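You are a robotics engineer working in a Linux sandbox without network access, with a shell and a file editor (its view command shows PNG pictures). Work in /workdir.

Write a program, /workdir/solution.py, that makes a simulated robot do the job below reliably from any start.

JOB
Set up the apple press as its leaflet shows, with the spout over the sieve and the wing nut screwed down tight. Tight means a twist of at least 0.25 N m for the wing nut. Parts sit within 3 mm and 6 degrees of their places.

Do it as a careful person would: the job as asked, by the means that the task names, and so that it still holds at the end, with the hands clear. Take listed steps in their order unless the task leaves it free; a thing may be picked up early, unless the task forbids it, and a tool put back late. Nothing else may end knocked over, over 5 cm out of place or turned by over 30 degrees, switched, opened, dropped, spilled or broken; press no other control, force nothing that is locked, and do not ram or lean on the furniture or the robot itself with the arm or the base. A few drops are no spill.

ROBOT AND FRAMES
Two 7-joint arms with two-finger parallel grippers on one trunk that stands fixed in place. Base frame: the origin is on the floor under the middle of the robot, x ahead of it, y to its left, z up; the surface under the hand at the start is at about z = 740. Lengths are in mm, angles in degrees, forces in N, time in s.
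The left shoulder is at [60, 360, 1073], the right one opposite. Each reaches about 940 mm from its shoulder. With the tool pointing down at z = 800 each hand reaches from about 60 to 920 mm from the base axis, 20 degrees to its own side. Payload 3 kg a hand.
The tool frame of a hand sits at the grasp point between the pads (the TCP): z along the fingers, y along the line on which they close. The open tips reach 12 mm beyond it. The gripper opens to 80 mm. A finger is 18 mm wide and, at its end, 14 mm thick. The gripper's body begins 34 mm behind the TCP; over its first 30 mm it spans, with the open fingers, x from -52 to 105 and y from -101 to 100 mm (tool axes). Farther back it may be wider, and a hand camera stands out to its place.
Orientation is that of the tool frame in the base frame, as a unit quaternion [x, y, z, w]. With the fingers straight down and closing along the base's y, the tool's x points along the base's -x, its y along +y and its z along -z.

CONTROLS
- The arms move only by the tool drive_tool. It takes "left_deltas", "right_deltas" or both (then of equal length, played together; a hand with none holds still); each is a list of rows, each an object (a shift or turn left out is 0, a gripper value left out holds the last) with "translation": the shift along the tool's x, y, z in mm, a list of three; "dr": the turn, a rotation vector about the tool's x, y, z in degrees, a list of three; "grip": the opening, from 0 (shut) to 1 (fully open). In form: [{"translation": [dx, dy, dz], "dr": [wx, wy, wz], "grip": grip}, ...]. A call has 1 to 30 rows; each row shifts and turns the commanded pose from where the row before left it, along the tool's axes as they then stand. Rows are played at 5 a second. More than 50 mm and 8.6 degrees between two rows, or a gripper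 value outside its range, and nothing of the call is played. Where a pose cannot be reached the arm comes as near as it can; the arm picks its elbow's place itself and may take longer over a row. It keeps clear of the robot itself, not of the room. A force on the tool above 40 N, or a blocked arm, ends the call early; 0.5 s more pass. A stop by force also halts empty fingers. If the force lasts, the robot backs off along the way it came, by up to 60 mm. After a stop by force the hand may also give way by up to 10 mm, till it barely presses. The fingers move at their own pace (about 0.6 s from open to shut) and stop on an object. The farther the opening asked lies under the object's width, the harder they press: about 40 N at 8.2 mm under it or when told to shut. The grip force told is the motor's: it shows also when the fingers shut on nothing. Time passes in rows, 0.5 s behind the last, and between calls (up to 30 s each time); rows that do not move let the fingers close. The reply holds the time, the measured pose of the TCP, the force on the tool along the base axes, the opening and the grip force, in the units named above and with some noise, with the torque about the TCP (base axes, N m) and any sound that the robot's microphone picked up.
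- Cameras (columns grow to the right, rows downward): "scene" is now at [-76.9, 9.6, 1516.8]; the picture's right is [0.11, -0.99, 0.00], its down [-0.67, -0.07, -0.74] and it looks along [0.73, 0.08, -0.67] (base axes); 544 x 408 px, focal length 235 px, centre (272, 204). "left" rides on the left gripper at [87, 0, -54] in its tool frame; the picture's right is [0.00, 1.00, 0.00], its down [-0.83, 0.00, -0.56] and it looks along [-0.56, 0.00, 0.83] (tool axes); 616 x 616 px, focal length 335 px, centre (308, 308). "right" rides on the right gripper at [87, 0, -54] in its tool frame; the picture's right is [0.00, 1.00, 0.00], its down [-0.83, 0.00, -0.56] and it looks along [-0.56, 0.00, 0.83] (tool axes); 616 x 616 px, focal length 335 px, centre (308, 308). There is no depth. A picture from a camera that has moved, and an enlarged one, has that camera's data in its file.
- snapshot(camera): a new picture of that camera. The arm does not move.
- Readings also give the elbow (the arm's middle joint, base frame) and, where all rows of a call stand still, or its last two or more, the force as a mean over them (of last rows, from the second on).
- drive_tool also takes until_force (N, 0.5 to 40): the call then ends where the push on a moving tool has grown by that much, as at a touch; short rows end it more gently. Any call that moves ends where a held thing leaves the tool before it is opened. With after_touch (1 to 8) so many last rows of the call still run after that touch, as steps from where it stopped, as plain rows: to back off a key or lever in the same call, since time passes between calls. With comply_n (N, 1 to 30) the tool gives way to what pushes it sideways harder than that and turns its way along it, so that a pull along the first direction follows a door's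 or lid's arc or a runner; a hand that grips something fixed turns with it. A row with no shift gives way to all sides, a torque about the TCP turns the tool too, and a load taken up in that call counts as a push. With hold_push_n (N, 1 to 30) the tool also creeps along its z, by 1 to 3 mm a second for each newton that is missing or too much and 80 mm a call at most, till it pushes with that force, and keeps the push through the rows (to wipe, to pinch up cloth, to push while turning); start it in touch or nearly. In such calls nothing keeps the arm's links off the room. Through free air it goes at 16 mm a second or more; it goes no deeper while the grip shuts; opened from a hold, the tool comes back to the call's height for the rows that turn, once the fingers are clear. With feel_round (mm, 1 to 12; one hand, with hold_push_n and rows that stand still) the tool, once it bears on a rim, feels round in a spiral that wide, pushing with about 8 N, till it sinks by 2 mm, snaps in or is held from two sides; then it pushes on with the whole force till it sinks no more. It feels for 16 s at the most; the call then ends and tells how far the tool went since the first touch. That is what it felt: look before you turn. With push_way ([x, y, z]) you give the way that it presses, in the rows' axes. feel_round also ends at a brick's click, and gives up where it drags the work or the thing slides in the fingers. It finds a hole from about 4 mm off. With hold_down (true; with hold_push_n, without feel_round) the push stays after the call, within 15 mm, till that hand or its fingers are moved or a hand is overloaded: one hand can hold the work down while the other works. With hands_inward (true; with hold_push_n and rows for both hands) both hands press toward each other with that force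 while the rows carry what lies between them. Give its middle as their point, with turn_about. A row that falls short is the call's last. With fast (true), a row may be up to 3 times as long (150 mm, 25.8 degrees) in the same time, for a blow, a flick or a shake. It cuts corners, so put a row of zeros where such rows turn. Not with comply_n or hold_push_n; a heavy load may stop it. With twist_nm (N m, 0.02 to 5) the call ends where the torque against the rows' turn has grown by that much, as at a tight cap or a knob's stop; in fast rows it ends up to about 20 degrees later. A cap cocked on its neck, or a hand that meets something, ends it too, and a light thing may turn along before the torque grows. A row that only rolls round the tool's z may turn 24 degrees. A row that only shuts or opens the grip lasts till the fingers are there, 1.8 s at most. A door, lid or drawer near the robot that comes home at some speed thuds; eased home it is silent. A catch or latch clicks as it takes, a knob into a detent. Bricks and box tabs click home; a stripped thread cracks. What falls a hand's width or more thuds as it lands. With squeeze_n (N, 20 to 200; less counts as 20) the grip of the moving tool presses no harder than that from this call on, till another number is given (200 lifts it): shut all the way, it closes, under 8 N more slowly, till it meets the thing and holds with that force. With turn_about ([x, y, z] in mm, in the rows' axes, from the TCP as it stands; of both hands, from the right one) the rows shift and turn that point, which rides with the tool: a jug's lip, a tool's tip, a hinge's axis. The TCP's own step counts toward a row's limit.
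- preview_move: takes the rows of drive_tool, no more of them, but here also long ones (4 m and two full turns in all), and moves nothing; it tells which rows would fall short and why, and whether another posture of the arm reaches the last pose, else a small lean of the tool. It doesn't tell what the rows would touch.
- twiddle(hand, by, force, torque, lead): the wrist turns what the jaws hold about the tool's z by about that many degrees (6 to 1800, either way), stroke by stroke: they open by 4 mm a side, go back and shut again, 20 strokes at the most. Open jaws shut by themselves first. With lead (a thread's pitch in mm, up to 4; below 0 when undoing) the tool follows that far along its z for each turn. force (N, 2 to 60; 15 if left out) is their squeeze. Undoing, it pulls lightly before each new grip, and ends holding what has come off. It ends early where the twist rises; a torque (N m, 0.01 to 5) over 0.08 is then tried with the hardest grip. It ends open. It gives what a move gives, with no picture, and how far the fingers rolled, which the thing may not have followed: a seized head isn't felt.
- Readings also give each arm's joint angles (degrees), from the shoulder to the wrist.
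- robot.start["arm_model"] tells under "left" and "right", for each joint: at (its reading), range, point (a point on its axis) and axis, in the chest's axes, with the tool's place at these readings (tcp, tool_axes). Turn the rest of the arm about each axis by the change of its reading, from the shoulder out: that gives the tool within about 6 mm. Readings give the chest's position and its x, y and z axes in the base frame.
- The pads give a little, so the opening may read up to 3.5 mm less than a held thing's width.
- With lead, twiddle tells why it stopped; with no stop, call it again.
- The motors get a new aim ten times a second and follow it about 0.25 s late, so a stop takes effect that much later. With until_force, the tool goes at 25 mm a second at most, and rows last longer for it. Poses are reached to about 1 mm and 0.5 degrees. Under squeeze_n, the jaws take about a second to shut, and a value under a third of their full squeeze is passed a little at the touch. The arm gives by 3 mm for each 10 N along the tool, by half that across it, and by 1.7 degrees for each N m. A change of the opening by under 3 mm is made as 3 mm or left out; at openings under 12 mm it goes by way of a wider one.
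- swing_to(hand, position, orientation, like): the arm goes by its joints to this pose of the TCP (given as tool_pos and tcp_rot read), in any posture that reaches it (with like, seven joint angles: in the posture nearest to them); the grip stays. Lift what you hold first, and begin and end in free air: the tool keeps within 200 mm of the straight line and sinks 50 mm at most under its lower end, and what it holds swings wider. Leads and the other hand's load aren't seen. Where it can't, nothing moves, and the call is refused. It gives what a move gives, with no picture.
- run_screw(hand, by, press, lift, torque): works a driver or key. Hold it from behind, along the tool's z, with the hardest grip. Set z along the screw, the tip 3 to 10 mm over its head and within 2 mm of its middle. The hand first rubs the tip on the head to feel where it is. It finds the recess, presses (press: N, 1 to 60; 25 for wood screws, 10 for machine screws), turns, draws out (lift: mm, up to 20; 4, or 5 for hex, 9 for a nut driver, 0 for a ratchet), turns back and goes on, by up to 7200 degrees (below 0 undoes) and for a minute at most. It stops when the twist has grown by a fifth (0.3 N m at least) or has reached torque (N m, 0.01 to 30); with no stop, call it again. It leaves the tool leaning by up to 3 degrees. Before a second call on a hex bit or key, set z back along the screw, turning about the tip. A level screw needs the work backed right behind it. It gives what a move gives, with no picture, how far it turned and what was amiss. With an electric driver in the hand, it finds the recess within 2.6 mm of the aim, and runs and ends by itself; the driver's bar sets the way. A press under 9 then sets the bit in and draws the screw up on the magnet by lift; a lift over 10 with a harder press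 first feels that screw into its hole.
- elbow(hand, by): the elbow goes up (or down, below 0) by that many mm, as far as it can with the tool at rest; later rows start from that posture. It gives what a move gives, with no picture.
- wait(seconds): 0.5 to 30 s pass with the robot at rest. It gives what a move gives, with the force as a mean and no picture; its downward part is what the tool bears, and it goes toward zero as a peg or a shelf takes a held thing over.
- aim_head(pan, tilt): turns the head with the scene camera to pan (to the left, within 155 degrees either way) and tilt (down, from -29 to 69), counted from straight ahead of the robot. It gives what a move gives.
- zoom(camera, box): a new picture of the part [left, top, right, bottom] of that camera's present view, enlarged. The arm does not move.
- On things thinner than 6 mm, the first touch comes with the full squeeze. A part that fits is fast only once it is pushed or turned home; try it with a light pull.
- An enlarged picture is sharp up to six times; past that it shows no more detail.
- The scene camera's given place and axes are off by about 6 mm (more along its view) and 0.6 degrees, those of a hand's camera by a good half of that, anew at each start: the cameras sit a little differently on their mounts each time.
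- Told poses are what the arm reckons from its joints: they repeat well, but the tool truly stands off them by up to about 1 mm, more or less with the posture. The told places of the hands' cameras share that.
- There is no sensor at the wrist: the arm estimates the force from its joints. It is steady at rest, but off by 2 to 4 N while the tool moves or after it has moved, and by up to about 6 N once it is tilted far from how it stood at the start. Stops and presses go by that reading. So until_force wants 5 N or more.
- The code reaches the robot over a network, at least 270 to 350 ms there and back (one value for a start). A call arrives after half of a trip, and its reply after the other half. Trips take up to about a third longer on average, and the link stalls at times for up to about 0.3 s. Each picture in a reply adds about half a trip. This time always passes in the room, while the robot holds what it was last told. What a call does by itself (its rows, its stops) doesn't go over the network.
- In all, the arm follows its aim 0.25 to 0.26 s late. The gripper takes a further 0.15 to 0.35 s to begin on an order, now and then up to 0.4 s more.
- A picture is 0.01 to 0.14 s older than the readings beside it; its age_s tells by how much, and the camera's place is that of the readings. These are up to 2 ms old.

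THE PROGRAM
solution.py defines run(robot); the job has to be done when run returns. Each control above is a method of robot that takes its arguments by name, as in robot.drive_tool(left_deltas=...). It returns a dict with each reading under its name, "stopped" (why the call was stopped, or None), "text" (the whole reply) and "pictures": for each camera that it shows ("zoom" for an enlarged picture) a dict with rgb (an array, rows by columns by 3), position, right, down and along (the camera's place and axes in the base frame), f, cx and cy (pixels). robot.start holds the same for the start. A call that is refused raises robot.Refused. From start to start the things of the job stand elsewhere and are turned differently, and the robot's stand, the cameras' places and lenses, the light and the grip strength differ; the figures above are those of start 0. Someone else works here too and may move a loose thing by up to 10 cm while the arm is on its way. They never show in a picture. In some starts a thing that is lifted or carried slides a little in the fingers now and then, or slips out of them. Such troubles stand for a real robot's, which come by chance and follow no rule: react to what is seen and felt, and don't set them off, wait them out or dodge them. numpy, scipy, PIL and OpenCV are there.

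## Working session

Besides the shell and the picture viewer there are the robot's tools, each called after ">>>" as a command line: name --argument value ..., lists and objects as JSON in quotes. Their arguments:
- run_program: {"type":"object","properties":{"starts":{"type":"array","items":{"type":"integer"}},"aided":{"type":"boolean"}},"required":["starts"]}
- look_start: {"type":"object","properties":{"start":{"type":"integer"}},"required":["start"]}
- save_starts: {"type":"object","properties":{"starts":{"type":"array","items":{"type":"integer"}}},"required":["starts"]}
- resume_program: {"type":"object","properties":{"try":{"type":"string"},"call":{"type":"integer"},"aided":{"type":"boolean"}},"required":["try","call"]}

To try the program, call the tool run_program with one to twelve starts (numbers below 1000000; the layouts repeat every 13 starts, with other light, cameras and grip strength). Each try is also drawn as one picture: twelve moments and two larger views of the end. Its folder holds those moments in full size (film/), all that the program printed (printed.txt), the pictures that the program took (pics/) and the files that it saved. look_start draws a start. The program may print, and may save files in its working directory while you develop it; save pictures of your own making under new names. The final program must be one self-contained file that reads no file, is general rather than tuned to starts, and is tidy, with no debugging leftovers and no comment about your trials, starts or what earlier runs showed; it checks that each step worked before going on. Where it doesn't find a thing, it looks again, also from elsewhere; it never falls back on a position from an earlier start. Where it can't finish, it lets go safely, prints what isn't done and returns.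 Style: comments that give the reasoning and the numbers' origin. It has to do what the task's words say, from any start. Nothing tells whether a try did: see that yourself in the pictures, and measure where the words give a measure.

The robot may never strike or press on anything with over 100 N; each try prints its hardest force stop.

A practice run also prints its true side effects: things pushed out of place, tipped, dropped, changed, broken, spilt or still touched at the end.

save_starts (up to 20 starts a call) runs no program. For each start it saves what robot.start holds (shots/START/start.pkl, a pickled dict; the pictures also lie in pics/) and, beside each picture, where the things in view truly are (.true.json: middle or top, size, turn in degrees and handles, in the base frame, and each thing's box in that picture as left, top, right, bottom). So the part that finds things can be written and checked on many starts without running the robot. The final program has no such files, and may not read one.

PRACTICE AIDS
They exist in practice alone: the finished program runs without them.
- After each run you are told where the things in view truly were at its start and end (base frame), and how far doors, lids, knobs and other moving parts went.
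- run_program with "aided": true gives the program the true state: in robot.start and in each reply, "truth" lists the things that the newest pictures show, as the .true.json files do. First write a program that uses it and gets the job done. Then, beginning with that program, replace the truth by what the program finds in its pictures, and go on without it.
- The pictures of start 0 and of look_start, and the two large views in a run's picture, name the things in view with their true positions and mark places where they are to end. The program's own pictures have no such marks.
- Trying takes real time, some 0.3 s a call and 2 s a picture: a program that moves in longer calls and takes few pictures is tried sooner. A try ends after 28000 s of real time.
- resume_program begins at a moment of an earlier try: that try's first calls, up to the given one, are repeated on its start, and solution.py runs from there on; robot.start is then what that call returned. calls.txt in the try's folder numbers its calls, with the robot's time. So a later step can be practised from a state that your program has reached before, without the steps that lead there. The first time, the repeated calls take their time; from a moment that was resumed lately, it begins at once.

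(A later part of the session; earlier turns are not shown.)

```bash
cd /workdir && wc -l src/* && ls dev && cat src/a_geom.py src/b_shapes.py
```

```text
   224 src/a_geom.py
   111 src/b_shapes.py
    53 src/c_kinds.py
   429 src/d_vision.py
   199 src/e_arm.py
   281 src/f_plan.py
   775 src/g_job.py
  2072 total
bagcal.py
build.py
cal.pkl
common.py
crop.py
dims_fing.py
dims_parts.py
dims_stand.py
dims_stand2.py
edges.py
endcheck.py
fit0.py
kin.py
kinfall.py
lg.py
lib0.py
mk.sh
mont.py
off.py
p.py
showfind.py
slides.py
t.py
t_bag.py
t_clutter.py
t_det.py
t_find.py
t_grip.py
t_plan.py
t_sag.py
trace.py
why.py
x_log.py
x_nut.py
x_run.py
x_survey.py
import itertools
from collections import Counter, namedtuple
from contextlib import contextmanager
from functools import cached_property

import cv2
import numpy as np
from scipy import ndimage
from scipy.spatial import cKDTree
from scipy.spatial.transform import Rotation

# ======================================================================================
# Geometry.  Lengths in mm, angles in degrees, poses as 4 x 4 matrices.
# ======================================================================================
EX, EY, EZ = np.eye(3)
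SAME = np.eye(4)


def norm(v):
    return np.linalg.norm(v, axis=-1)


def unit(v):
    return v / np.maximum(norm(v), 1e-9)[..., None]


def wrap(angle, period=360.0):
    return (angle + period / 2) % period - period / 2


def pose_of(axes, position=(0.0, 0.0, 0.0)):
    """The pose with these x, y and z axes, which need not be quite square."""
    T = np.eye(4)
    T[:3, :3] = Rotation.from_matrix(np.array(axes, float).T).as_matrix()
    T[:3, 3] = position
    return T


def shift(x=0.0, y=0.0, z=0.0):
    T = np.eye(4)
    T[:3, 3] = x, y, z
    return T


def turn(rotvec):
    T = np.eye(4)
    T[:3, :3] = cv2.Rodrigues(np.radians(rotvec).astype(float))[0]
    return T


def inv(T):
    return np.linalg.inv(T)


def apply(T, points):
    return np.asarray(points, float) @ T[:3, :3].T + T[:3, 3]


def rotvec_of(T):
    return Rotation.from_matrix(T[..., :3, :3]).as_rotvec(degrees=True)


def heading(v):
    return float(np.degrees(np.arctan2(v[1], v[0])))


def yaw_of(T):
    return heading(T[:3, 0])


def tilt_of(T):
    return float(np.degrees(np.arccos(np.clip(T[2, 2], -1, 1))))


def flat_pose(x, y, z, yaw):
    return shift(x, y, z) @ turn(yaw * EZ)


def raised(T, by):
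    return shift(z=by) @ T


def nudged(T, step):
    """T shifted by step[:3] and turned by step[3:] about its own origin, along the outer axes."""
    out = turn(step[3:]) @ T
    out[:3, 3] = T[:3, 3] + step[:3]
    return out


def difference(A, B):
    """The step that nudges B onto A."""
    return np.r_[A[:3, 3] - B[:3, 3], rotvec_of(A @ inv(B))]


def arc(radius, start=0.0, end=360.0, count=24):
    a = np.radians(np.linspace(start, end, count, endpoint=end - start < 360))
    return np.c_[np.cos(a), np.sin(a)] * radius


def rectangle(x0, x1, y0, y1):
    return np.array([[x0, y0], [x1, y0], [x1, y1], [x0, y1]], float)


def span(half, step):
    """Values from -half to half, with 0 among them."""
    return np.arange(-(half // step), half // step + 1) * step


def grid(*axes):
    return np.stack(np.meshgrid(*axes, indexing="ij"), -1).reshape(-1, len(axes)).astype(float)


class Shape:
    """A rigid thing: convex solids (what hides), points on them (what is in the way), edges (what is seen).

    An edge sample is a point, the edge's direction, the normals of the two faces that meet there, the
    radius by which the edge is rounded, and a flag for a drawn line.  The point is on the rounding's axis.
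    """

    def __init__(self):
        self.solids = []
        self.skin = np.zeros((0, 3))
        self.edges = np.zeros((0, 14))

    @cached_property
    def middle(self):
        return (self.skin.min(0) + self.skin.max(0)) / 2

    @cached_property
    def radius(self):
        return norm(self.skin - self.middle).max()

    def solid(self, outline, z0, z1, T=SAME):
        """A prism over a convex, anticlockwise outline."""
        side = np.roll(outline, -1, 0) - outline
        normals = np.vstack([unit(np.c_[side[:, 1], -side[:, 0], np.zeros(len(side))]), -EZ, EZ])
        offsets = np.r_[(normals[:-2, :2] * outline).sum(1), -z0, z1]
        rim = np.vstack([np.linspace(p, p + s, int(norm(s) / 5) + 1, endpoint=False) for p, s in zip(outline, side)])
        inner = grid(*[np.arange(low + 4, high - 2, 8) for low, high in zip(outline.min(0), outline.max(0))])
        inner = inner[(inner @ normals[:-2, :2].T < offsets[:-2]).all(1)]
        layers = [(rim, z) for z in np.linspace(z0, z1, int((z1 - z0) / 12) + 2)] + [(inner, z0), (inner, z1)]
        self.skin = np.vstack([self.skin] + [apply(T, np.c_[flat, np.full(len(flat), z)]) for flat, z in layers])
        normals = normals @ T[:3, :3].T
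        self.solids.append((normals, offsets + normals @ T[:3, 3]))
        return self

    def tube(self, inner, outer, z0, z1, start=0.0, end=360.0, count=16, T=SAME):
        """A round wall as a ring of convex pieces."""
        angles = np.linspace(start, end, count + 1)
        for a, b in zip(angles, angles[1:]):
            self.solid(np.vstack([arc(outer, a, b, 3), arc(inner, a, b, 2)[::-1]]), z0, z1, T)
        return self

    def edge(self, points, along, face_a, face_b, rounding=0.0, T=SAME, drawn=False):
        vectors = [np.broadcast_to(v, points.shape) @ T[:3, :3].T for v in (along, face_a, face_b)]
        rows = np.hstack([apply(T, points), *vectors, np.tile([rounding, drawn], (len(points), 1))])
        self.edges = np.vstack([self.edges, rows])
        return self

    def line(self, p, q, face_a, face_b, rounding=0.0, T=SAME, step=3.0, drawn=False):
        p, q = np.array(p, float), np.array(q, float)
        count = max(2, int(norm(q - p) / step))
        points = p + np.outer((np.arange(count) + 1) / (count + 1), q - p)
        return self.edge(points, unit(q - p), face_a, face_b, rounding, T, drawn)

    def circle(self, radius, z, up=1, out=1, rounding=0.0, start=0.0, end=360.0, T=SAME, step=3.0):
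        """The rim between a level face (facing up or down) and a round wall (facing out or in).
        The crease at a wall's foot shows as a lower rim would."""
        count = max(8, int(np.radians(end - start) * radius / step))
        radial = np.c_[arc(1.0, start, end, count), np.zeros(count)]
        points = radial * (radius - out * rounding) + (z - up * rounding) * EZ
        return self.edge(points, np.cross(EZ, radial), up * EZ, out * radial, rounding, T)

    def rod(self, radius, z0, z1, step=3.0, start=0.0, end=359.9):
        """The outline of a round wall: three edges that are all rounding."""
        normals = np.c_[arc(1.0, start, end, 4), np.zeros(4)]
        for face_a, face_b in zip(normals, normals[1:]):
            self.line(z0 * EZ, z1 * EZ, face_a, face_b, radius, step=step)
        return self

    def slab(self, outline, z0, z1, rounding=0.0, T=SAME, bottom=True, step=3.0):
        """A convex prism with all its edges."""
        self.solid(outline, z0, z1, T)
        side = np.roll(outline, -1, 0) - outline
        normals = unit(np.c_[side[:, 1], -side[:, 0], np.zeros(len(side))])
        before = np.roll(normals, 1, 0)
        inward = (normals + before) / (1 + (normals * before).sum(1, keepdims=True))
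        core = np.c_[outline, np.zeros(len(outline))] - rounding * inward
        low, high = (z0 + rounding) * EZ, (z1 - rounding) * EZ
        for p, q, normal, last in zip(core, np.roll(core, -1, 0), normals, before):
            self.line(p + high, q + high, EZ, normal, rounding, T, step)
            self.line(p + low, p + high, last, normal, rounding, T, step)
            if bottom:
                self.line(p + low, q + low, -EZ, normal, rounding, T, step)
        return self

    @cached_property
    def planes(self):
        """The normals and offsets of all faces, and where each solid's faces begin."""
        normals, offsets = zip(*self.solids)
        return np.vstack(normals).T, np.concatenate(offsets), np.cumsum([0] + [len(o) for o in offsets[:-1]])

    def hides(self, T, points, eye, slack=0.4):
        """Which of the points are hidden from the eye by this shape, standing at T and shrunk by slack."""
        back = inv(T)
        local, eye = apply(back, points), apply(back, eye)
        sight = unit(eye - local)
        hidden = norm(np.cross(self.middle - eye, sight)) < self.radius if self.solids else np.zeros(len(points), bool)
        if hidden.any():
            normals, offsets, first = self.planes
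            start = (local + 2.0 * sight)[hidden]  # 2 mm off the point, so that an edge is not hidden by its own faces
            rate = (eye - start) @ normals
            at = (offsets - slack - start @ normals) / np.where(np.abs(rate) < 1e-9, 1e-9, rate)
            enter = np.maximum.reduceat(np.where(rate < 0, at, 0.0), first, 1)
            leave = np.minimum.reduceat(np.where(rate >= 0, at, 1.0), first, 1)
            hidden[hidden] = (np.maximum(enter, 0.0) < np.minimum(leave, 1.0)).any(1)
        return hidden

    def distance(self, T, points):
        """A lower bound of each point's distance from this shape standing at T; below 0 inside it."""
        normals, offsets, first = self.planes
        return np.maximum.reduceat(apply(inv(T), points) @ normals - offsets, first, 1).min(1)


# ======================================================================================
# The things.  All sizes were measured in enlarged pictures of the hand cameras.
# Each part's origin is on its bottom, on the line where the spindle will be.
# ======================================================================================
TABLE_Z = 740.0
TIP_Z = 266.0  # the spindle's tip above the table
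RING_X = -102.8  # the beaker's ring; the stand's x axis runs from it to the spindle


def stand_shape():
    s = Shape().solid(rectangle(-150, 90, -85, 85), 0, 18).solid(arc(45), 18, 73).solid(arc(57.75), 73.2, 80)
    s.solid(arc(6, count=8), 80, TIP_Z).rod(6, 100, 190, step=5)
    for p, q, normal in (((-134, -83), (74, -83), -EY), ((-134, 83), (74, 83), EY),
                         ((-148, -69), (-148, 69), -EX), ((88, -69), (88, 69), EX)):
        s.line((*p, 16), (*q, 16), EZ, normal, 2, step=6).line((*p, 5.6), (*q, 5.6), -EZ, normal, 2, step=9)
    s.circle(57.75, 80, step=4).circle(57.75, 73.2, up=-1, step=6)
    ring = dict(T=shift(RING_X), step=5)
    s.circle(28.75, 23.2, out=-1, **ring).circle(32, 23.2, **ring)
    return s.circle(32, 18, up=-1, **ring).circle(28.75, 18, up=-1, out=-1, **ring)


def beaker_shape():
    s = Shape().tube(25.7, 28, 0, 50).solid(arc(26), 0, 3.5).circle(28, 50).circle(25.7, 50, out=-1).circle(28, 3.5, step=5)
    s.rod(28, 4, 46, step=8)
    s.solids = []  # glass hides nothing
    return s


def sieve_shape():
    s = Shape().tube(21, 29, 17.5, 27).solid(arc(23.5), 0, 17.5).rod(23.5, 2, 12)
    return s.circle(29, 25.8).circle(29, 17.5, up=-1).circle(21, 24.7, out=-1).circle(23.5, 0, up=-1, step=5)


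def pan_shape():
    """The spout points along x."""
    s = Shape().tube(73.5, 76.7, 0, 20.8, 9, 351, 20).solid(arc(75), 0, 3.2).solid(arc(9, count=12), 0, 22.4)
    wall = dict(start=12, end=348, step=5)
    s.circle(76.9, 20.5, rounding=1.5, **wall).circle(73.4, 20.8, out=-1, **wall)
    s.circle(76.6, 0, up=-1, rounding=1.2, **wall).circle(73.4, 3.1, up=-1, out=-1, **wall)
    s.circle(9.2, 22.5, rounding=1.2).circle(6.2, 22.4, out=-1, step=2).circle(9.2, 3.1, up=-1, step=2).rod(9.2, 5, 21, step=4)
    s.solid(rectangle(74, 98.5, -12, 12), 0, 3.2).line((98, -12, 0.3), (98, 12, 0.3), -EZ, EX, step=1.5)
    for sign in (1, -1):
        s.solid(rectangle(74, 98.5, sign * 10.5 - 1.5, sign * 10.5 + 1.5), 0, 21)
        for y, outward in ((sign * 12, sign * EY), (sign * 9, -sign * EY)):
            s.line((77, y, 21), (98.5, y, 21), EZ, outward, step=2).line((98.5, y, 3), (98.5, y, 21), EX, outward, step=2)
        s.line((77, sign * 12, 0.6), (98.5, sign * 12, 0.6), -EZ, sign * EY)
    lug = np.array([(64.3, 3), (73.5, 3), (73.5, 13), (67.3, 13), (64.3, 6.5)])
    for angle in (45, 135, 225, 315):  # the lugs that centre the cage
        s.slab(lug, -4, 4, 0, turn(angle * EZ) @ turn(90 * EX), step=2)
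    return s


def cage_shape():
    s = Shape()
    for angle in range(0, 360, 18):
        s.slab(rectangle(55, 62, -7.7, 7.7), 0, 80, 1.0, turn(angle * EZ), bottom=False, step=4)
    # The slats' upright edges lie too close together to tell apart; their tops and the hoops remain.
    s.edges = s.edges[np.abs(s.edges[:, 5]) < 0.5]
    for z in (8.5, 19, 60.5, 72):
        radial = np.c_[arc(1.0, count=50), np.zeros(50)]
        s.edge(63.4 * radial + z * EZ, np.cross(EZ, radial), radial, radial)
    return s


def bag_shape():
    """Half a round, bulging along y.  The cloth has lumps of a millimetre, so the exact place comes from
    the red zigzag seam on top."""
    s = Shape().tube(13, 52.5, 0, 72, 2, 178, 8).rod(52.3, 5, 67, 4, 9, 171)
    s.solids = Shape().tube(15, 49.5, 3, 69, 6, 174, 6).solids
    for z, up in ((72, 1), (0, -1)):
        s.circle(52.2, z, up, 1, 5, 12, 168, step=4).circle(12, z, up, -1, 5, 50, 130, step=2)
        for sign in (1, -1):
            s.line((sign * 17, 7, z - 5 * up), (sign * 46, 7, z - 5 * up), up * EZ, -EY, 5, step=4)
    for sign in (1, -1):
        s.line((sign * 46.7, 6.7, 5), (sign * 46.7, 6.7, 67), sign * EX, -EY, 5, step=4)
    seam = np.c_[arc(1.0, 22.5, 157.5, 24) * np.tile([[34], [30]], (12, 1)), np.full(24, 72)]
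    for p, q in zip(seam, seam[1:]):
        s.line(p, q, EZ, EZ, step=1.5, drawn=True)
    return s


def board_shape():
    """Half a round, bulging along y, with a batten on top."""
    s = Shape().tube(7.5, 53.8, 0, 14, 1, 179, 8).slab(rectangle(-34, 34, 21.2, 37.3), 10, 32, 1.8, bottom=False)
    s.circle(53.8, 13.7, start=5, end=175).circle(53.8, 0, up=-1, start=5, end=175, step=5)
    s.circle(7.1, 13.7, out=-1, start=20, end=160, step=2)
    for sign in (1, -1):
        s.line((sign * 9, 0.9, 13.7), (sign * 53, 0.9, 13.7), EZ, -EY).line((sign * 9, 1.2, 0), (sign * 53, 1.2, 0), -EZ, -EY)
    return s


def block_shape():
    return Shape().slab(rectangle(-42, 42, -10, 10), 0, 20, 1.35, step=2.5)


def plate_shape():
    s = Shape().solid(arc(38), 0, 5).solid(arc(15, count=16), 0, 18.5).solid(arc(13.5, count=16), 0, 20)
    s.circle(38, 5).circle(36, 7, step=6).circle(38, 0, up=-1).circle(15.8, 18.9, step=2)
    return s.circle(6.6, 20, out=-1, step=1.5)


def nut_shape():
    """The wings spread along x."""
    s = Shape().solid(arc(15, count=16), 0, 30).circle(14.7, 0, up=-1, step=2).circle(13.8, 29.8, step=2).rod(15, 0, 7)
    wing = np.array([(14, 6.9), (40, 16), (40, 40), (26.2, 40), (14, 29.1)])
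    for angle in (0, 180):
        s.slab(wing, -3.6, 3.6, 1.0, turn(angle * EZ) @ turn(90 * EX), step=2.5)
    s.edges = s.edges[(norm(s.edges[:, :2]) > 16.5) | (s.edges[:, 12] != 1.0)]  # the wings' roots are in the hub
    return s
```

```bash
cd /workdir && cat src/c_kinds.py
```

```text
# A kind of thing.  `rest` is its pose when it lies on the table, `period` the turn after which it looks the
# same (0: round).  `colour` bounds its redness, blueness and lightness (logarithms, against the table's green);
# that colour is looked for in the level cut at the height `cut`.
Kind = namedtuple("Kind", "name count shape rest period colour cut")
BROWN = ((0.33, -0.32, -0.7), (0.62, 0.0, 0.6))
RED = ((0.58, -0.02, -0.8), (1.5, 0.3, 0.6))
STAND = Kind("stand", 1, stand_shape(), SAME, 360, BROWN, 15)
PAN = Kind("drip pan", 1, pan_shape(), SAME, 360, RED, 12)
CAGE = Kind("cage", 1, cage_shape(), SAME, 18, ((0.17, -0.35, -0.8), (0.46, 0.0, 0.8)), 45)
BAG = Kind("pulp bag", 2, bag_shape(), SAME, 360, ((0.09, -0.18, 0.1), (0.29, 0.2, 1.2)), 45)
BOARD = Kind("half-moon board", 2, board_shape(), SAME, 360, BROWN, 10)
BLOCK = Kind("block", 4, block_shape(), SAME, 180, ((0.17, -0.3, -0.1), (0.39, 0.04, 0.9)), 12)
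PLATE = Kind("pressure plate", 1, plate_shape(), SAME, 0, ((0.08, 0.1, -1.2), (0.22, 0.27, -0.05)), 5)
NUT = Kind("wing nut", 1, nut_shape(), shift(z=15) @ turn(-90 * EX) @ shift(z=-20), 360, RED, 15)
SIEVE = Kind("sieve", 1, sieve_shape(), SAME, 0, ((0.08, -1.2, -0.3), (0.4, -0.2, 0.9)), 23)
BEAKER = Kind("beaker", 1, beaker_shape(), SAME, 0, ((-0.06, 0.035, 0.08), (0.14, 0.2, 0.8)), 4)
# Large things come first, so that a piece of one isn't taken for a small thing of the same colour.
PARTS = (PAN, CAGE, BAG, BOARD, BLOCK, PLATE, NUT, SIEVE, BEAKER)
TABLE_COLOUR = ((-0.08, -0.05, -0.9), (0.085, 0.075, 0.4))
LEAFLET_COLOUR = ((0.06, -0.05, -0.1), (0.26, 0.2, 1.3))
LEAFLET_SHAPE = Shape().solid(np.array([(-96.5, 0), (96.5, 0), (0, 265)]), -210, 210, turn(90 * EX))  # a tent of card


def lean_of(kind, T):
    """By how much a thing is tilted from the way it rests on the table."""
    return tilt_of(T @ inv(kind.rest))


def righted(kind, T):
    """Of the poses in which a thing looks as at T, the one that is tilted least."""
    flips = {BLOCK.name: [angle * EX for angle in (90, 180, 270)], CAGE.name: [180 * EX], NUT.name: [180 * EZ]}
    about = shift(*kind.shape.middle)
    alike = [T] + [T @ about @ turn(flip) @ inv(about) for flip in flips.get(kind.name, ())]
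    return min(alike, key=lambda pose: lean_of(kind, pose))


def awkwardness(kind, T):
    """How far a thing is from resting as it should.  A bag can be stood up from its round side, not from its flat one."""
    return lean_of(kind, righted(kind, T)) + (30 * T[2, 1] if kind is BAG else 0)


TIPS = np.array([SAME] + [turn((x, y, 0)) for x, y in arc(3.0, count=72)])


def toppled(kind, T):
    """The attitude that a thing tips into from T: it goes the way that lowers its centre most."""
    points = kind.shape.skin - kind.shape.skin.mean(0)
    for _ in range(40):
        tries = TIPS @ T
        T = tries[(points @ tries[:, 2, :3].T).min(0).argmax()]
    return T
```

```bash
cd /workdir && cat src/d_vision.py
```

```text
# ======================================================================================
# Vision: colours tell where to look, and a thing's edges, fitted to the picture, tell its pose.
# ======================================================================================
class View:
    """A picture, the camera's pose, and the camera's own hand: boxes in the frame in which the camera is at `mount`."""

    def __init__(self, picture, pose, boxes=(), mount=SAME):
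        self.pose, self.f = pose, picture["f"]
        self.centre = np.array([picture["cx"], picture["cy"]]) - 0.5  # pixel middles lie at half numbers
        # In logarithms, a contrast doesn't depend on the light; the 25 keeps the grain of dark places down.
        self.rgb = cv2.GaussianBlur(np.asarray(picture["rgb"], np.float32) + 25, (0, 0), 0.8)
        self.tone = np.log(self.rgb)
        self.inside = np.pad(np.ones(np.array(self.tone.shape[:2]) - 8, np.uint8), 4)
        self.hand, self.free = Shape(), self.inside.copy()  # free: the pixels that show no hand
        for box in boxes:
            self.hand.solid(rectangle(*box.T[0], *box.T[1]), *box.T[2], inv(mount))
            cv2.fillConvexPoly(self.free, cv2.convexHull(self.project(grid(*box.T), mount).round().astype(np.int32)), 0)
        green = self.tone[..., 1] - self.tone[..., [0, 2]].mean(2) > 0.05
        green &= self.tone[..., 1] - self.tone[..., 0] > 0.05
        relative = self.tone - np.median(self.tone[green] if green.any() else self.tone[0], axis=0)
        self.colours = np.dstack([relative[..., [0, 2]] - relative[..., [1]], relative.mean(2)])

    @property
    def eye(self):
        return self.pose[:3, 3]

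    def project(self, points, pose=None):
        local = apply(inv(self.pose if pose is None else pose), points)
        return local[..., :2] / np.maximum(local[..., 2:], 1.0) * self.f + self.centre

    def pixel_size(self, point):
        return max(apply(inv(self.pose), point)[2], 20.0) / self.f

    def sample(self, image, pixels):
        u, v = np.moveaxis(np.rint(pixels).astype(int), -1, 0)
        return image[np.clip(v, 0, image.shape[0] - 1), np.clip(u, 0, image.shape[1] - 1)]

    def sees(self, points):
        return self.sample(self.free, self.project(points)) > 0

    def shows(self, colour, points):
        values = self.sample(self.colours, self.project(points))
        return ((values > colour[0]) & (values < colour[1])).all(-1)


def outline(shape, T, view, others=()):
    """The edges of a shape at T that show in the view, with the things `others` in the way: their points,
    their normals in the picture, how plainly each shows, and which are drawn lines."""
    E = shape.edges
    points = apply(T, E[:, :3])
    along, face_a, face_b = (E[:, k:k + 3] @ T[:3, :3].T for k in (3, 6, 9))
    sight, rounding = view.eye - points, E[:, 12]
    front_a, front_b = ((face * sight).sum(1) > rounding for face in (face_a, face_b))
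    # A rounded edge shows where the line of sight grazes it, or, if it is narrow, between two visible faces.
    grazed = front_a ^ front_b
    outward = np.cross(along, sight)
    sine = np.minimum(rounding / np.maximum(norm(outward), 1e-9), 1.0)[:, None]
    outward, facing = unit(outward), unit(np.cross(outward, along))
    outward *= np.where((outward * (face_a + face_b)).sum(1) < 0, -1, 1)[:, None]
    points = points + rounding[:, None] * np.where(grazed[:, None], outward * np.sqrt(1 - sine ** 2) + facing * sine,
                                                   unit(face_a + face_b))
    shown = (grazed | front_a & (rounding < 3)) & (view.sample(view.inside, view.project(points)) > 0)
    for thing, pose in ((view.hand, view.pose), (shape, T), *others):
        shown[shown] = ~thing.hides(pose, points[shown], view.eye)
    points, drawn = points[shown], E[shown, 13] > 0
    tangent = view.project(points + along[shown] * 0.1) - view.project(points)
    foreshortening = norm(np.cross(along[shown], unit(sight[shown])))
    return points, unit(tangent[:, ::-1] * (1, -1)), np.where(grazed[shown] | drawn, 1.0, 0.4) * foreshortening, drawn


def edge_count(shape, T, views, others=()):
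    return sum(len(outline(shape, T, view, others)[0]) for view in views)


def nearest_edges(view, pixels, normals, drawn, reach):
    """Searches along each normal, reach pixels each way, for a step of colour (or a red line): its offset and strength."""
    offsets = span(reach.max() + 3, 0.5)
    profile = 0
    for aside in (-1.5, 0, 1.5):
        at = pixels + aside * normals[:, ::-1] * (1, -1) * ~drawn[:, None]
        at = (at[:, None] + normals[:, None] * offsets[:, None]).astype(np.float32)
        profile = profile + cv2.remap(view.rgb, at[..., 0], at[..., 1], cv2.INTER_LINEAR,
                                      borderMode=cv2.BORDER_REPLICATE) / 3
    profile = profile / profile.mean(1, keepdims=True)  # not logarithms: they would shift a blurred edge
    change = profile[:, 6:-4] - profile[:, 4:-6]
    grey = change.mean(2, keepdims=True)
    step = np.sqrt(grey[..., 0] ** 2 + 4 * ((change - grey) ** 2).sum(2))  # hue counts double: shadows have little
    red = profile[..., 0] - profile[..., 1]
    strength = np.where(drawn[:, None], np.maximum(2 * red[:, 5:-5] - red[:, :-10] - red[:, 10:], 0), step)
    offsets, middle = offsets[6:-6], strength[:, 1:-1]
    near = np.abs(offsets) / reach[:, None]
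    peaks = (middle >= strength[:, 2:]) & (middle > strength[:, :-2]) & (near <= 1)
    merit = peaks * np.sqrt(middle) * np.exp(-1.4 * near ** 2)
    best = merit.argmax(1)
    a, b, c = (strength[np.arange(len(best)), best + k] for k in range(3))
    return offsets[best] + 0.25 * (a - c) / np.minimum(a - 2 * b + c, -1e-6), b * (merit.max(1) > 0)


def adjust(scene, spread, windows):
    """Robust least squares on edges.  scene(x) lists (shape, pose, view, camera pose, things in the way); x starts
    at 0 and is expected within spread; windows are the shrinking distances (mm) within which edges are looked for.
    Returns x and the share of the edges in view that were found where the fit has them."""
    spread = np.array(spread, float)
    x, share = np.zeros(len(spread)), 0.0
    for window in windows:
        found, expected = {}, 0.0
        for k, (shape, T, view, camera, others) in enumerate(scene(x)):
            view.pose = camera
            points, normals, weights, drawn = outline(shape, T, view, others)
            if len(points) < 8:
                continue
            size, pixels = view.pixel_size(points.mean(0)), view.project(points)
            # Where a thing has drawn lines, its other edges are lumpy cloth: four times less exact.
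            loose = np.where(drawn | ~shape.edges[:, 13].any(), 1.0, 4.0)
            reach = np.maximum(2, np.maximum(window, 0.6 * loose) / size)
            offsets, strength = nearest_edges(view, pixels, normals, drawn, reach)
            real = strength > 0.03  # the grain stays under this
            found[k] = [v[real] for v in (apply(inv(T), points), pixels + normals * offsets[:, None],
                                          normals * (size / loose[:, None]), weights,
                                          np.full(len(points), max(0.5, 0.6 * size)))]
            expected += weights[real | (view.sample(view.rgb, pixels).min(1) < 265)].sum()  # glare swallows edges
        if not found:
            return x, 0.0

        def misfit(x):
            return np.concatenate([((view.project(apply(T, found[k][0]), camera) - found[k][1]) * found[k][2]).sum(1)
                                   for k, (_, T, view, camera, _) in enumerate(scene(x)) if k in found])

        weights, allowed = (np.concatenate([entry[k] for entry in found.values()]) for k in (3, 4))
        errors = misfit(x)
        J = np.stack([(misfit(x + step) - errors) / 0.01 for step in 0.01 * np.eye(len(x))], 1)
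        for _ in range(3):
            w = weights / 0.3 ** 2 / (1 + (errors / (0.25 * window)) ** 2)  # an edge is good to 0.3 mm
            step = np.linalg.solve(J.T @ (J * w[:, None]) + np.diag(spread ** -2), J.T @ (errors * w) + x / spread ** 2)
            x, errors = x - step, errors - J @ step
        share = weights[np.abs(errors) < allowed].sum() / (expected + 4)  # a few edges prove little
    return x, share


def fit(shape, T, views, spread, others=(), frame=None, windows=(2.5, 1.5, 1.0, 0.7)):
    """Refines a pose.  spread: how far it may be off, along and about the axes of `frame` (level, if left out)."""
    frame = shift(*T[:3, 3]) if frame is None else frame
    local = inv(frame) @ T

    def scene(x):
        return [(shape, frame @ nudged(SAME, x) @ local, view, view.pose, others) for view in views]

    x, share = adjust(scene, spread, windows)
    return scene(x)[0][1], share


def contrast_met(shape, poses, shifts, view, cell, others=(), most=200):
    """For each of the poses and each of its shifts: how much contrast up to `most` of the shape's edge points meet,
    in the picture scaled to cell mm a pixel."""
    shifts = np.broadcast_to(shifts, (len(poses), *shifts.shape[-2:]))
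    middles = view.project(apply(poses[0], shape.middle) + shifts[0])
    size = view.pixel_size(apply(poses[0], shape.middle) + shifts[0].mean(0))
    margin = (1.3 * shape.radius + 25) / size
    low, high = (np.clip(v, 0, view.tone.shape[1::-1]).astype(int) for v in (middles.min(0) - margin, middles.max(0) + margin))
    scores = np.zeros(shifts.shape[:2])
    if (high - low).min() < 24:
        return scores
    scale = min(1.0, size / cell)
    small = cv2.resize(view.tone[low[1]:high[1], low[0]:high[0]], None, fx=scale, fy=scale, interpolation=cv2.INTER_AREA)
    small = cv2.GaussianBlur(small, (0, 0), 0.6)
    down, right = np.gradient(small + (small - small.mean(2, keepdims=True)), axis=(0, 1))
    # Eight maps of the contrast across each direction, less that along it, and a ninth of red lines.
    maps = [norm(right * c + down * s) for c, s in arc(1.0, count=16)[:8].astype(np.float32)]
    maps = [np.maximum(maps[k] - maps[k - 4], 0) for k in range(8)]
    red = small[..., 0] - small[..., 1]
    maps.append(3 * np.maximum(red - cv2.GaussianBlur(red, (0, 0), 3), 0))
    maps = np.stack([cv2.GaussianBlur(m / (m + 0.08), (0, 0), 0.8) for m in maps])
    maps[:, [0, -1]] = maps[:, :, [0, -1]] = 0
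    for k, T in enumerate(poses):
        points, normals, weights, drawn = (v[::1 + len(v) // most] for v in outline(shape, T, view, others))
        layer = np.where(drawn, 8, np.rint(np.arctan2(normals[:, 1], normals[:, 0]) * 8 / np.pi).astype(int) % 8)
        pixels = (view.project(points + shifts[k][:, None]) - low + 0.5) * scale
        u, v = np.moveaxis(np.clip(pixels, 0, np.array(maps.shape[:0:-1]) - 1).astype(int), -1, 0)
        scores[k] = maps[layer, v, u] @ np.sqrt(weights) / (np.sqrt(weights).sum() + most / 20)
    return scores


def scan(shape, poses, shifts, views, cell, others=(), handicap=0.0):
    """Tries each of the poses with each of the shifts, and returns the one whose edges meet the most contrast."""
    scores = sum(contrast_met(shape, poses, shifts, view, cell, others) for view in views) - handicap
    i, j = np.unravel_index(scores.argmax(), scores.shape)
    return shift(*shifts[j]) @ poses[i]


def spun(kind, T, rotvecs):
    """The pose turned about the thing's middle by each of the rotation vectors.
    The pan turns about its hub: its rim then scores the same at every angle, and the spout decides."""
    about = shift(*apply(T, kind.shape.middle * (0, 0, 1) if kind is PAN else kind.shape.middle))
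    return [about @ turn(rotvec) @ inv(about) @ T for rotvec in rotvecs]


def locate(kind, T, views, within, turned, others=(), rise=0.05):
    """The pose of a thing that rests within so many mm and degrees of T, and the share of its edges found."""
    stages = [(max(1.0, within / 10), within, turned)]
    if stages[0][0] > 1.0 or kind is BAG:
        stages.append((0.5, 3.0, 7.0) if kind is BAG else (1.0, 4.0, 9.0))  # the seam's zigzag is fine
    for cell, within, turned in stages:
        poses = spun(kind, T, np.outer(span(min(turned, kind.period / 2), 3.0 * cell), EZ))
        steps = span(within, 1.5 * cell)
        T = scan(kind.shape, poses, grid(steps, steps, [0]), views[:1], cell, others)
    return fit(kind.shape, T, views, (3, 3, rise, 0.01, 0.01, 5 if kind.period else 0.01), others)


CELL = 4.0  # mm, of the maps of the table
AREA = np.arange(360, 1120, CELL), np.arange(-800, 800, CELL)  # what the two hands can reach of it, and a margin


def colour_map(colour, height, views):
    """For each cell of the level cut at this height: the share of the views in which it has that colour."""
    cells = grid(*AREA, [TABLE_Z + height])
    seen = np.array([view.sees(cells) for view in views])
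    share = (np.array([view.shows(colour, cells) for view in views]) & seen).sum(0) / np.maximum(seen.sum(0), 1)
    return share.reshape(len(AREA[0]), -1).astype(np.float32)


def table_map(views):
    """The cells of the table top: the convex hull of its large green patches."""
    green = ndimage.binary_opening(colour_map(TABLE_COLOUR, 0, views) > 0.6, np.ones((7, 7)))
    top = np.zeros(green.shape, np.uint8)
    if green.any():
        cv2.fillConvexPoly(top, cv2.convexHull(np.argwhere(green)[:, ::-1].astype(np.int32)), 1)
    return top > 0


def likely_places(kind, views, where, known, number):
    """Poses on the cells `where`, and off the known things, at which the kind's footprint fits a patch of its colour.
    The best come first."""
    patch = colour_map(kind.colour, kind.cut, views)
    rest = shift(*-apply(kind.rest, kind.shape.middle)[:2]) @ kind.rest
    skin = apply(rest, kind.shape.skin)
    half = int(norm(skin[:, :2]).max() / CELL) + 4
    angles = np.arange(0, kind.period, 15) if kind.period > 90 else [0]
    scores = []
    for angle in angles:
        inside, hull = np.zeros((2, 2 * half + 1, 2 * half + 1), np.uint8)
        at = np.rint(apply(turn(angle * EZ), skin)[:, 1::-1] / CELL + half).astype(np.int32)
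        inside[at[:, 1], at[:, 0]] = 1
        inside = cv2.morphologyEx(inside, cv2.MORPH_CLOSE, np.ones((3, 3), np.uint8))
        cv2.fillConvexPoly(hull, cv2.convexHull(at), 1)
        around = cv2.dilate(hull, np.ones((7, 7), np.uint8)) - hull
        scores.append(cv2.filter2D(patch, -1, (inside / inside.sum() - around / around.sum()).astype(np.float32)))
    best = np.max(scores, 0) * where
    peaks = np.argwhere((best == ndimage.maximum_filter(best, 9)) & (best > 0.1))
    poses = (flat_pose(AREA[0][i], AREA[1][j], TABLE_Z, angles[np.argmax([s[i, j] for s in scores])]) @ rest
             for i, j in sorted(peaks, key=lambda at: -best[tuple(at)]))
    return list(itertools.islice((T for T in poses if not overlaps(kind, T, known, 0.3)), number))


def best_views(kind, T, views, others):
    """The views that show much of a thing at T from near by, the best first."""
    def merit(view):
        return edge_count(kind.shape, T, [view], others) / norm(view.eye - T[:3, 3]) ** 0.5

    merits = [merit(view) for view in views]
    return [views[k] for k in np.argsort(merits)[::-1] if merits[k] > 0.5 * max(merits)]


def colour_share(kind, T, views):
    """How much of a thing at T has its kind's colour."""
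    points = apply(T, kind.shape.skin[::5] * 0.95 + kind.shape.middle * 0.05)
    return np.mean([view.shows(kind.colour, points)[view.sees(points)].mean() for view in views])


def detect(kind, views, where, known, number, together=3, rise=0.05):
    """Up to `number` poses of things of this kind that rest on the table and aren't among the known (shape, pose)."""
    found = []
    for T in likely_places(kind, views, where, known, number + 2):
        others = [(shape, pose) for shape, pose in known if norm(pose[:3, 3] - T[:3, 3]) < 300]
        good = best_views(kind, T, views, others)[:together]
        if good:
            T, share = locate(kind, T, good, 18, 180, others, rise)
            found.append((share * min(1.0, 2 * colour_share(kind, T, good)), T))
    poses = []
    for share, T in sorted(found, key=lambda entry: -entry[0]):
        if share > 0.42 and not overlaps(kind, T, known + [(kind.shape, pose) for pose in poses], 0.05):
            poses.append(T)
    return poses[:number]


def attitudes(kind, tilts):
    """A thing's turns, 22.5 degrees apart, that tilt it by these angles from the way it rests."""
    round_ = kind.period < 90 or kind is PAN
    turns = []
    for tilt in tilts:
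        count = max(1, round(16 * np.sin(np.radians(tilt))))
        for own in [0] if round_ else np.arange(count) * 360 / count:
            T = turn(tilt * EX) @ turn(own * EZ) @ kind.rest
            if lean_of(kind, righted(kind, T)) > tilt - 1:  # otherwise a smaller tilt looks the same
                turns += [turn(yaw * EZ) @ T for yaw in ([0] if round_ and count == 1 else np.arange(0, 360, 22.5))]
    return turns


def find_fallen(kind, views, spot, known, tilts):
    """A thing that has come to lie within 150 mm of the spot, on the table or on known things, tilted by about one
    of these angles.  Returns its pose and how well the views bear it out (0 to 1)."""
    shape, step, half = kind.shape, 8.0, 36
    heights = np.full((2 * half + 1,) * 2, TABLE_Z)
    for other, pose in known:
        points = apply(pose, other.skin[other.skin[:, 2] < 81])  # nothing stays on the spindle's tip
        at = np.clip(np.rint((points[:, :2] - spot[:2]) / step).astype(int) + half, 0, 2 * half)
        np.maximum.at(heights, tuple(at.T), points[:, 2])

    def coloured(points):
        return np.mean([view.shows(kind.colour, points) for view in views], 0)

    # Only the 500 places that show its colour best are tried; the beaker has none, and gets the nearest.
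    cells = grid(span(18, 1), span(18, 1)).astype(int) + half
    ground = np.c_[spot[:2] + (cells - half) * step, heights[tuple(cells.T)]]
    promise = coloured(ground[:, None] + grid(span(12, 12), span(12, 12), [8, 24])).mean(1) - norm(cells - half) / 100
    cells, ground = (v[np.argsort(-promise)[:500]] for v in (cells, ground))
    poses, shifts, colours = [], [], []
    for T in attitudes(kind, tilts):
        points = (shape.skin[::1 + len(shape.skin) // 240] - shape.middle) @ T[:3, :3].T
        under = cells[:, None] + np.rint(0.85 * points[:, :2] / step).astype(int)  # 0.85: room to slide into a gap
        middles = np.c_[ground[:, :2], (heights[under[..., 0], under[..., 1]] - points[:, 2]).max(1)]
        poses.append(shift(*middles[0] - apply(T, shape.middle)) @ T)
        shifts.append(middles - middles[0])
        colours.append(coloured(middles[:, None] + 0.85 * points[::10]).mean(1))
    if not poses:
        return None, 0.0
    shifts = np.array(shifts)
    scores = np.mean([contrast_met(shape, poses, shifts, view, 3.5, most=80) for view in views], 0) + 0.15 * np.array(colours)
    turns = np.array(poses)[:, :3, :3]
    found = []
    for enough in (0.85, 0.8, 0.7, 0.65, 0.6, 0.6, 0.6, 0.6):
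        i, j = np.unravel_index(scores.argmax(), scores.shape)
        found.append(settle(kind, shift(*shifts[i, j]) @ poses[i], views, known))
        alike = np.einsum("nij,ij->n", turns, turns[i]) > 1 + 2 * np.cos(np.radians(35))
        scores[np.ix_(alike, norm(ground - ground[j]) < 25)] = 0
        if max(merit for _, merit in found) > enough:
            break
    return max(found, key=lambda entry: entry[1])


def settle(kind, T, views, known):
    """Refines a pose that may be off by 12 mm and 12 degrees in every way.  Returns it, and how well it is borne out."""
    others = [(shape, pose) for shape, pose in known if norm(pose[:2, 3] - T[:2, 3]) < 220]
    for cell in (2.4, 1.2, 0.6)[:3 if kind is BAG else 2]:  # the seam's zigzag is fine
        poses = spun(kind, T, grid(*[span(4 * cell, 4 * cell)] * 3))
        T = scan(kind.shape, poses, grid(*[span(4 * cell, 1.33 * cell)] * 3), views, cell, others)
        if kind in (PAN, CAGE):  # where the spout or the slats are
            angles = span(kind.period / 2 if cell > 2 else 9, 2 * cell)
            T = scan(kind.shape, spun(kind, T, np.outer(angles, T[:3, 2])), np.zeros((1, 3)), views, cell, others)
    T, share = fit(kind.shape, T, views, (4, 4, 4, 6, 6, 6), others, windows=(3.5, 2.5, 1.5, 1.0, 0.7))
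    T = righted(kind, T)
    if lean_of(kind, T) < 6 and abs(apply(T, kind.shape.skin)[:, 2].min() - TABLE_Z) < 5:  # it rests on the table
        resting = T @ inv(kind.rest)
        T = fit(kind.shape, flat_pose(*resting[:2, 3], TABLE_Z, yaw_of(resting)) @ kind.rest, views, (2, 2, 0.05, 0.01, 0.01, 3), others)[0]
    # What is mostly hidden, or lies inside another thing, fits by chance.
    shown, whole = (edge_count(kind.shape, T, views, hiding) for hiding in (others, ()))
    if overlaps(kind, T, others, 0.15, -2) or apply(T, kind.shape.skin)[:, 2].min() < TABLE_Z - 5:
        return T, 0.0
    return T, share * min(1.0, 2 * shown / max(whole, 1))


def overlaps(kind, T, things, share, gap=2.0):
    points = apply(T, kind.shape.skin[::3])
    return any((shape.distance(pose, points) < gap).mean() > share for shape, pose in things if shape.solids)


def calibrate(shots, stand):
    """Where a hand camera truly sits, from its shots (view, tool pose) of the stand, which is roughly at `stand`.
    Returns the camera's pose in the tool's frame, the stand's pose and the share of edges found."""
    def solution(x):
        return CAMERA @ nudged(SAME, x[:6]), nudged(stand, np.r_[x[6:9], 0, 0, x[9]])

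    def scene(x):
        mount, T = solution(x)
        return [(STAND.shape, T, view, shift(*wobble) @ tool @ mount, ())
                for (view, tool), wobble in zip(shots, x[10:].reshape(-1, 3))]

    # The task's figures: the mount is off by some 4 mm and 0.4 degrees, and the arm errs a little in each posture.
    spread = [4, 4, 4, 0.5, 0.5, 0.5, 8, 8, 0.3, 2] + [0.3] * 3 * len(shots)
    x, share = adjust(scene, spread, (12, 9, 7, 5, 4, 3, 2, 1.5, 1, 0.7))
    return *solution(x), share


def find_leaflet(views):
    """The leaflet's pose, or None.  It faces the robot, so its foot is a line with white behind and green in front."""
    white, green = colour_map(LEAFLET_COLOUR, 0, views), colour_map(TABLE_COLOUR, 0, views)
    found = []
    for yaw in span(30, 2):
        behind, before = strips = np.zeros((2, 131, 131), np.float32)
        for strip, (x0, x1) in zip(strips, ((2, 24), (-24, -2))):
            corners = rectangle(x0, x1, -210, 210) @ turn(-yaw * EZ)[:2, :2]
            cv2.fillConvexPoly(strip, np.rint(corners[:, ::-1] / CELL + 65).astype(np.int32), 1)
            strip /= strip.sum()
        score = sum(cv2.filter2D(colour, -1, weights, borderType=cv2.BORDER_CONSTANT)
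                    for colour, weights in ((white, 2 * behind - before), (green, before - behind)))
        i, j = np.unravel_index(score.argmax(), score.shape)
        found.append((score[i, j], flat_pose(AREA[0][i], AREA[1][j], TABLE_Z, yaw) @ shift(96.5)))
    score, pose = max(found, key=lambda entry: entry[0])
    return pose if score > 1.8 else None  # a perfect foot scores 3


def clutter(views, top, known):
    """Points on whatever else stands on the table (the leaflet, fruit), and a fence along its far edges.

    A spot in the air is free if any view shows the green table behind it; it is taken if a view shows
    something there that is neither the table nor a known thing, and it stands on other such spots."""
    leaflet = [(LEAFLET_SHAPE, pose) for pose in [find_leaflet(views)] if pose is not None]
    xs, ys, zs = AREA[0][::3], AREA[1][::3], TABLE_Z + np.arange(36, 320, 12)
    spots = grid(xs, ys, zs)
    free, strange = np.zeros((2, len(spots)), bool)
    for view in views:
        unknown = view.free.copy()
        for shape, pose in known + leaflet:
            pixels = view.project(apply(pose, shape.skin))
            if np.abs(pixels).max() < 3000:  # not behind the camera
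                cv2.fillConvexPoly(unknown, cv2.convexHull(pixels.astype(np.int32)), 0)
        free |= view.shows(TABLE_COLOUR, spots) & view.sees(spots)
        strange |= view.sample(cv2.erode(unknown, np.ones((9, 9), np.uint8)), view.project(spots)) > 0
    free, strange = (v.reshape(len(xs), len(ys), -1) for v in (free, strange))
    top = top[::3, ::3]
    base = ndimage.binary_opening(strange[..., 0] & ~free[..., 0] & ndimage.binary_erosion(top, iterations=3))
    taken = np.logical_and.accumulate(~free, axis=2) & base[..., None]
    taken &= ~ndimage.binary_erosion(taken)
    # Beyond the table there may be walls, except toward the robot.
    fence = ndimage.binary_dilation(top, iterations=3) & ~ndimage.binary_dilation(top, iterations=2)
    fence &= np.arange(len(xs))[:, None] > np.argwhere(top)[:, 0].min() + 8
    taken[..., ::2] |= fence[..., None]
    return np.vstack([spots[taken.ravel()]] + [apply(pose, shape.skin) for shape, pose in leaflet])
```

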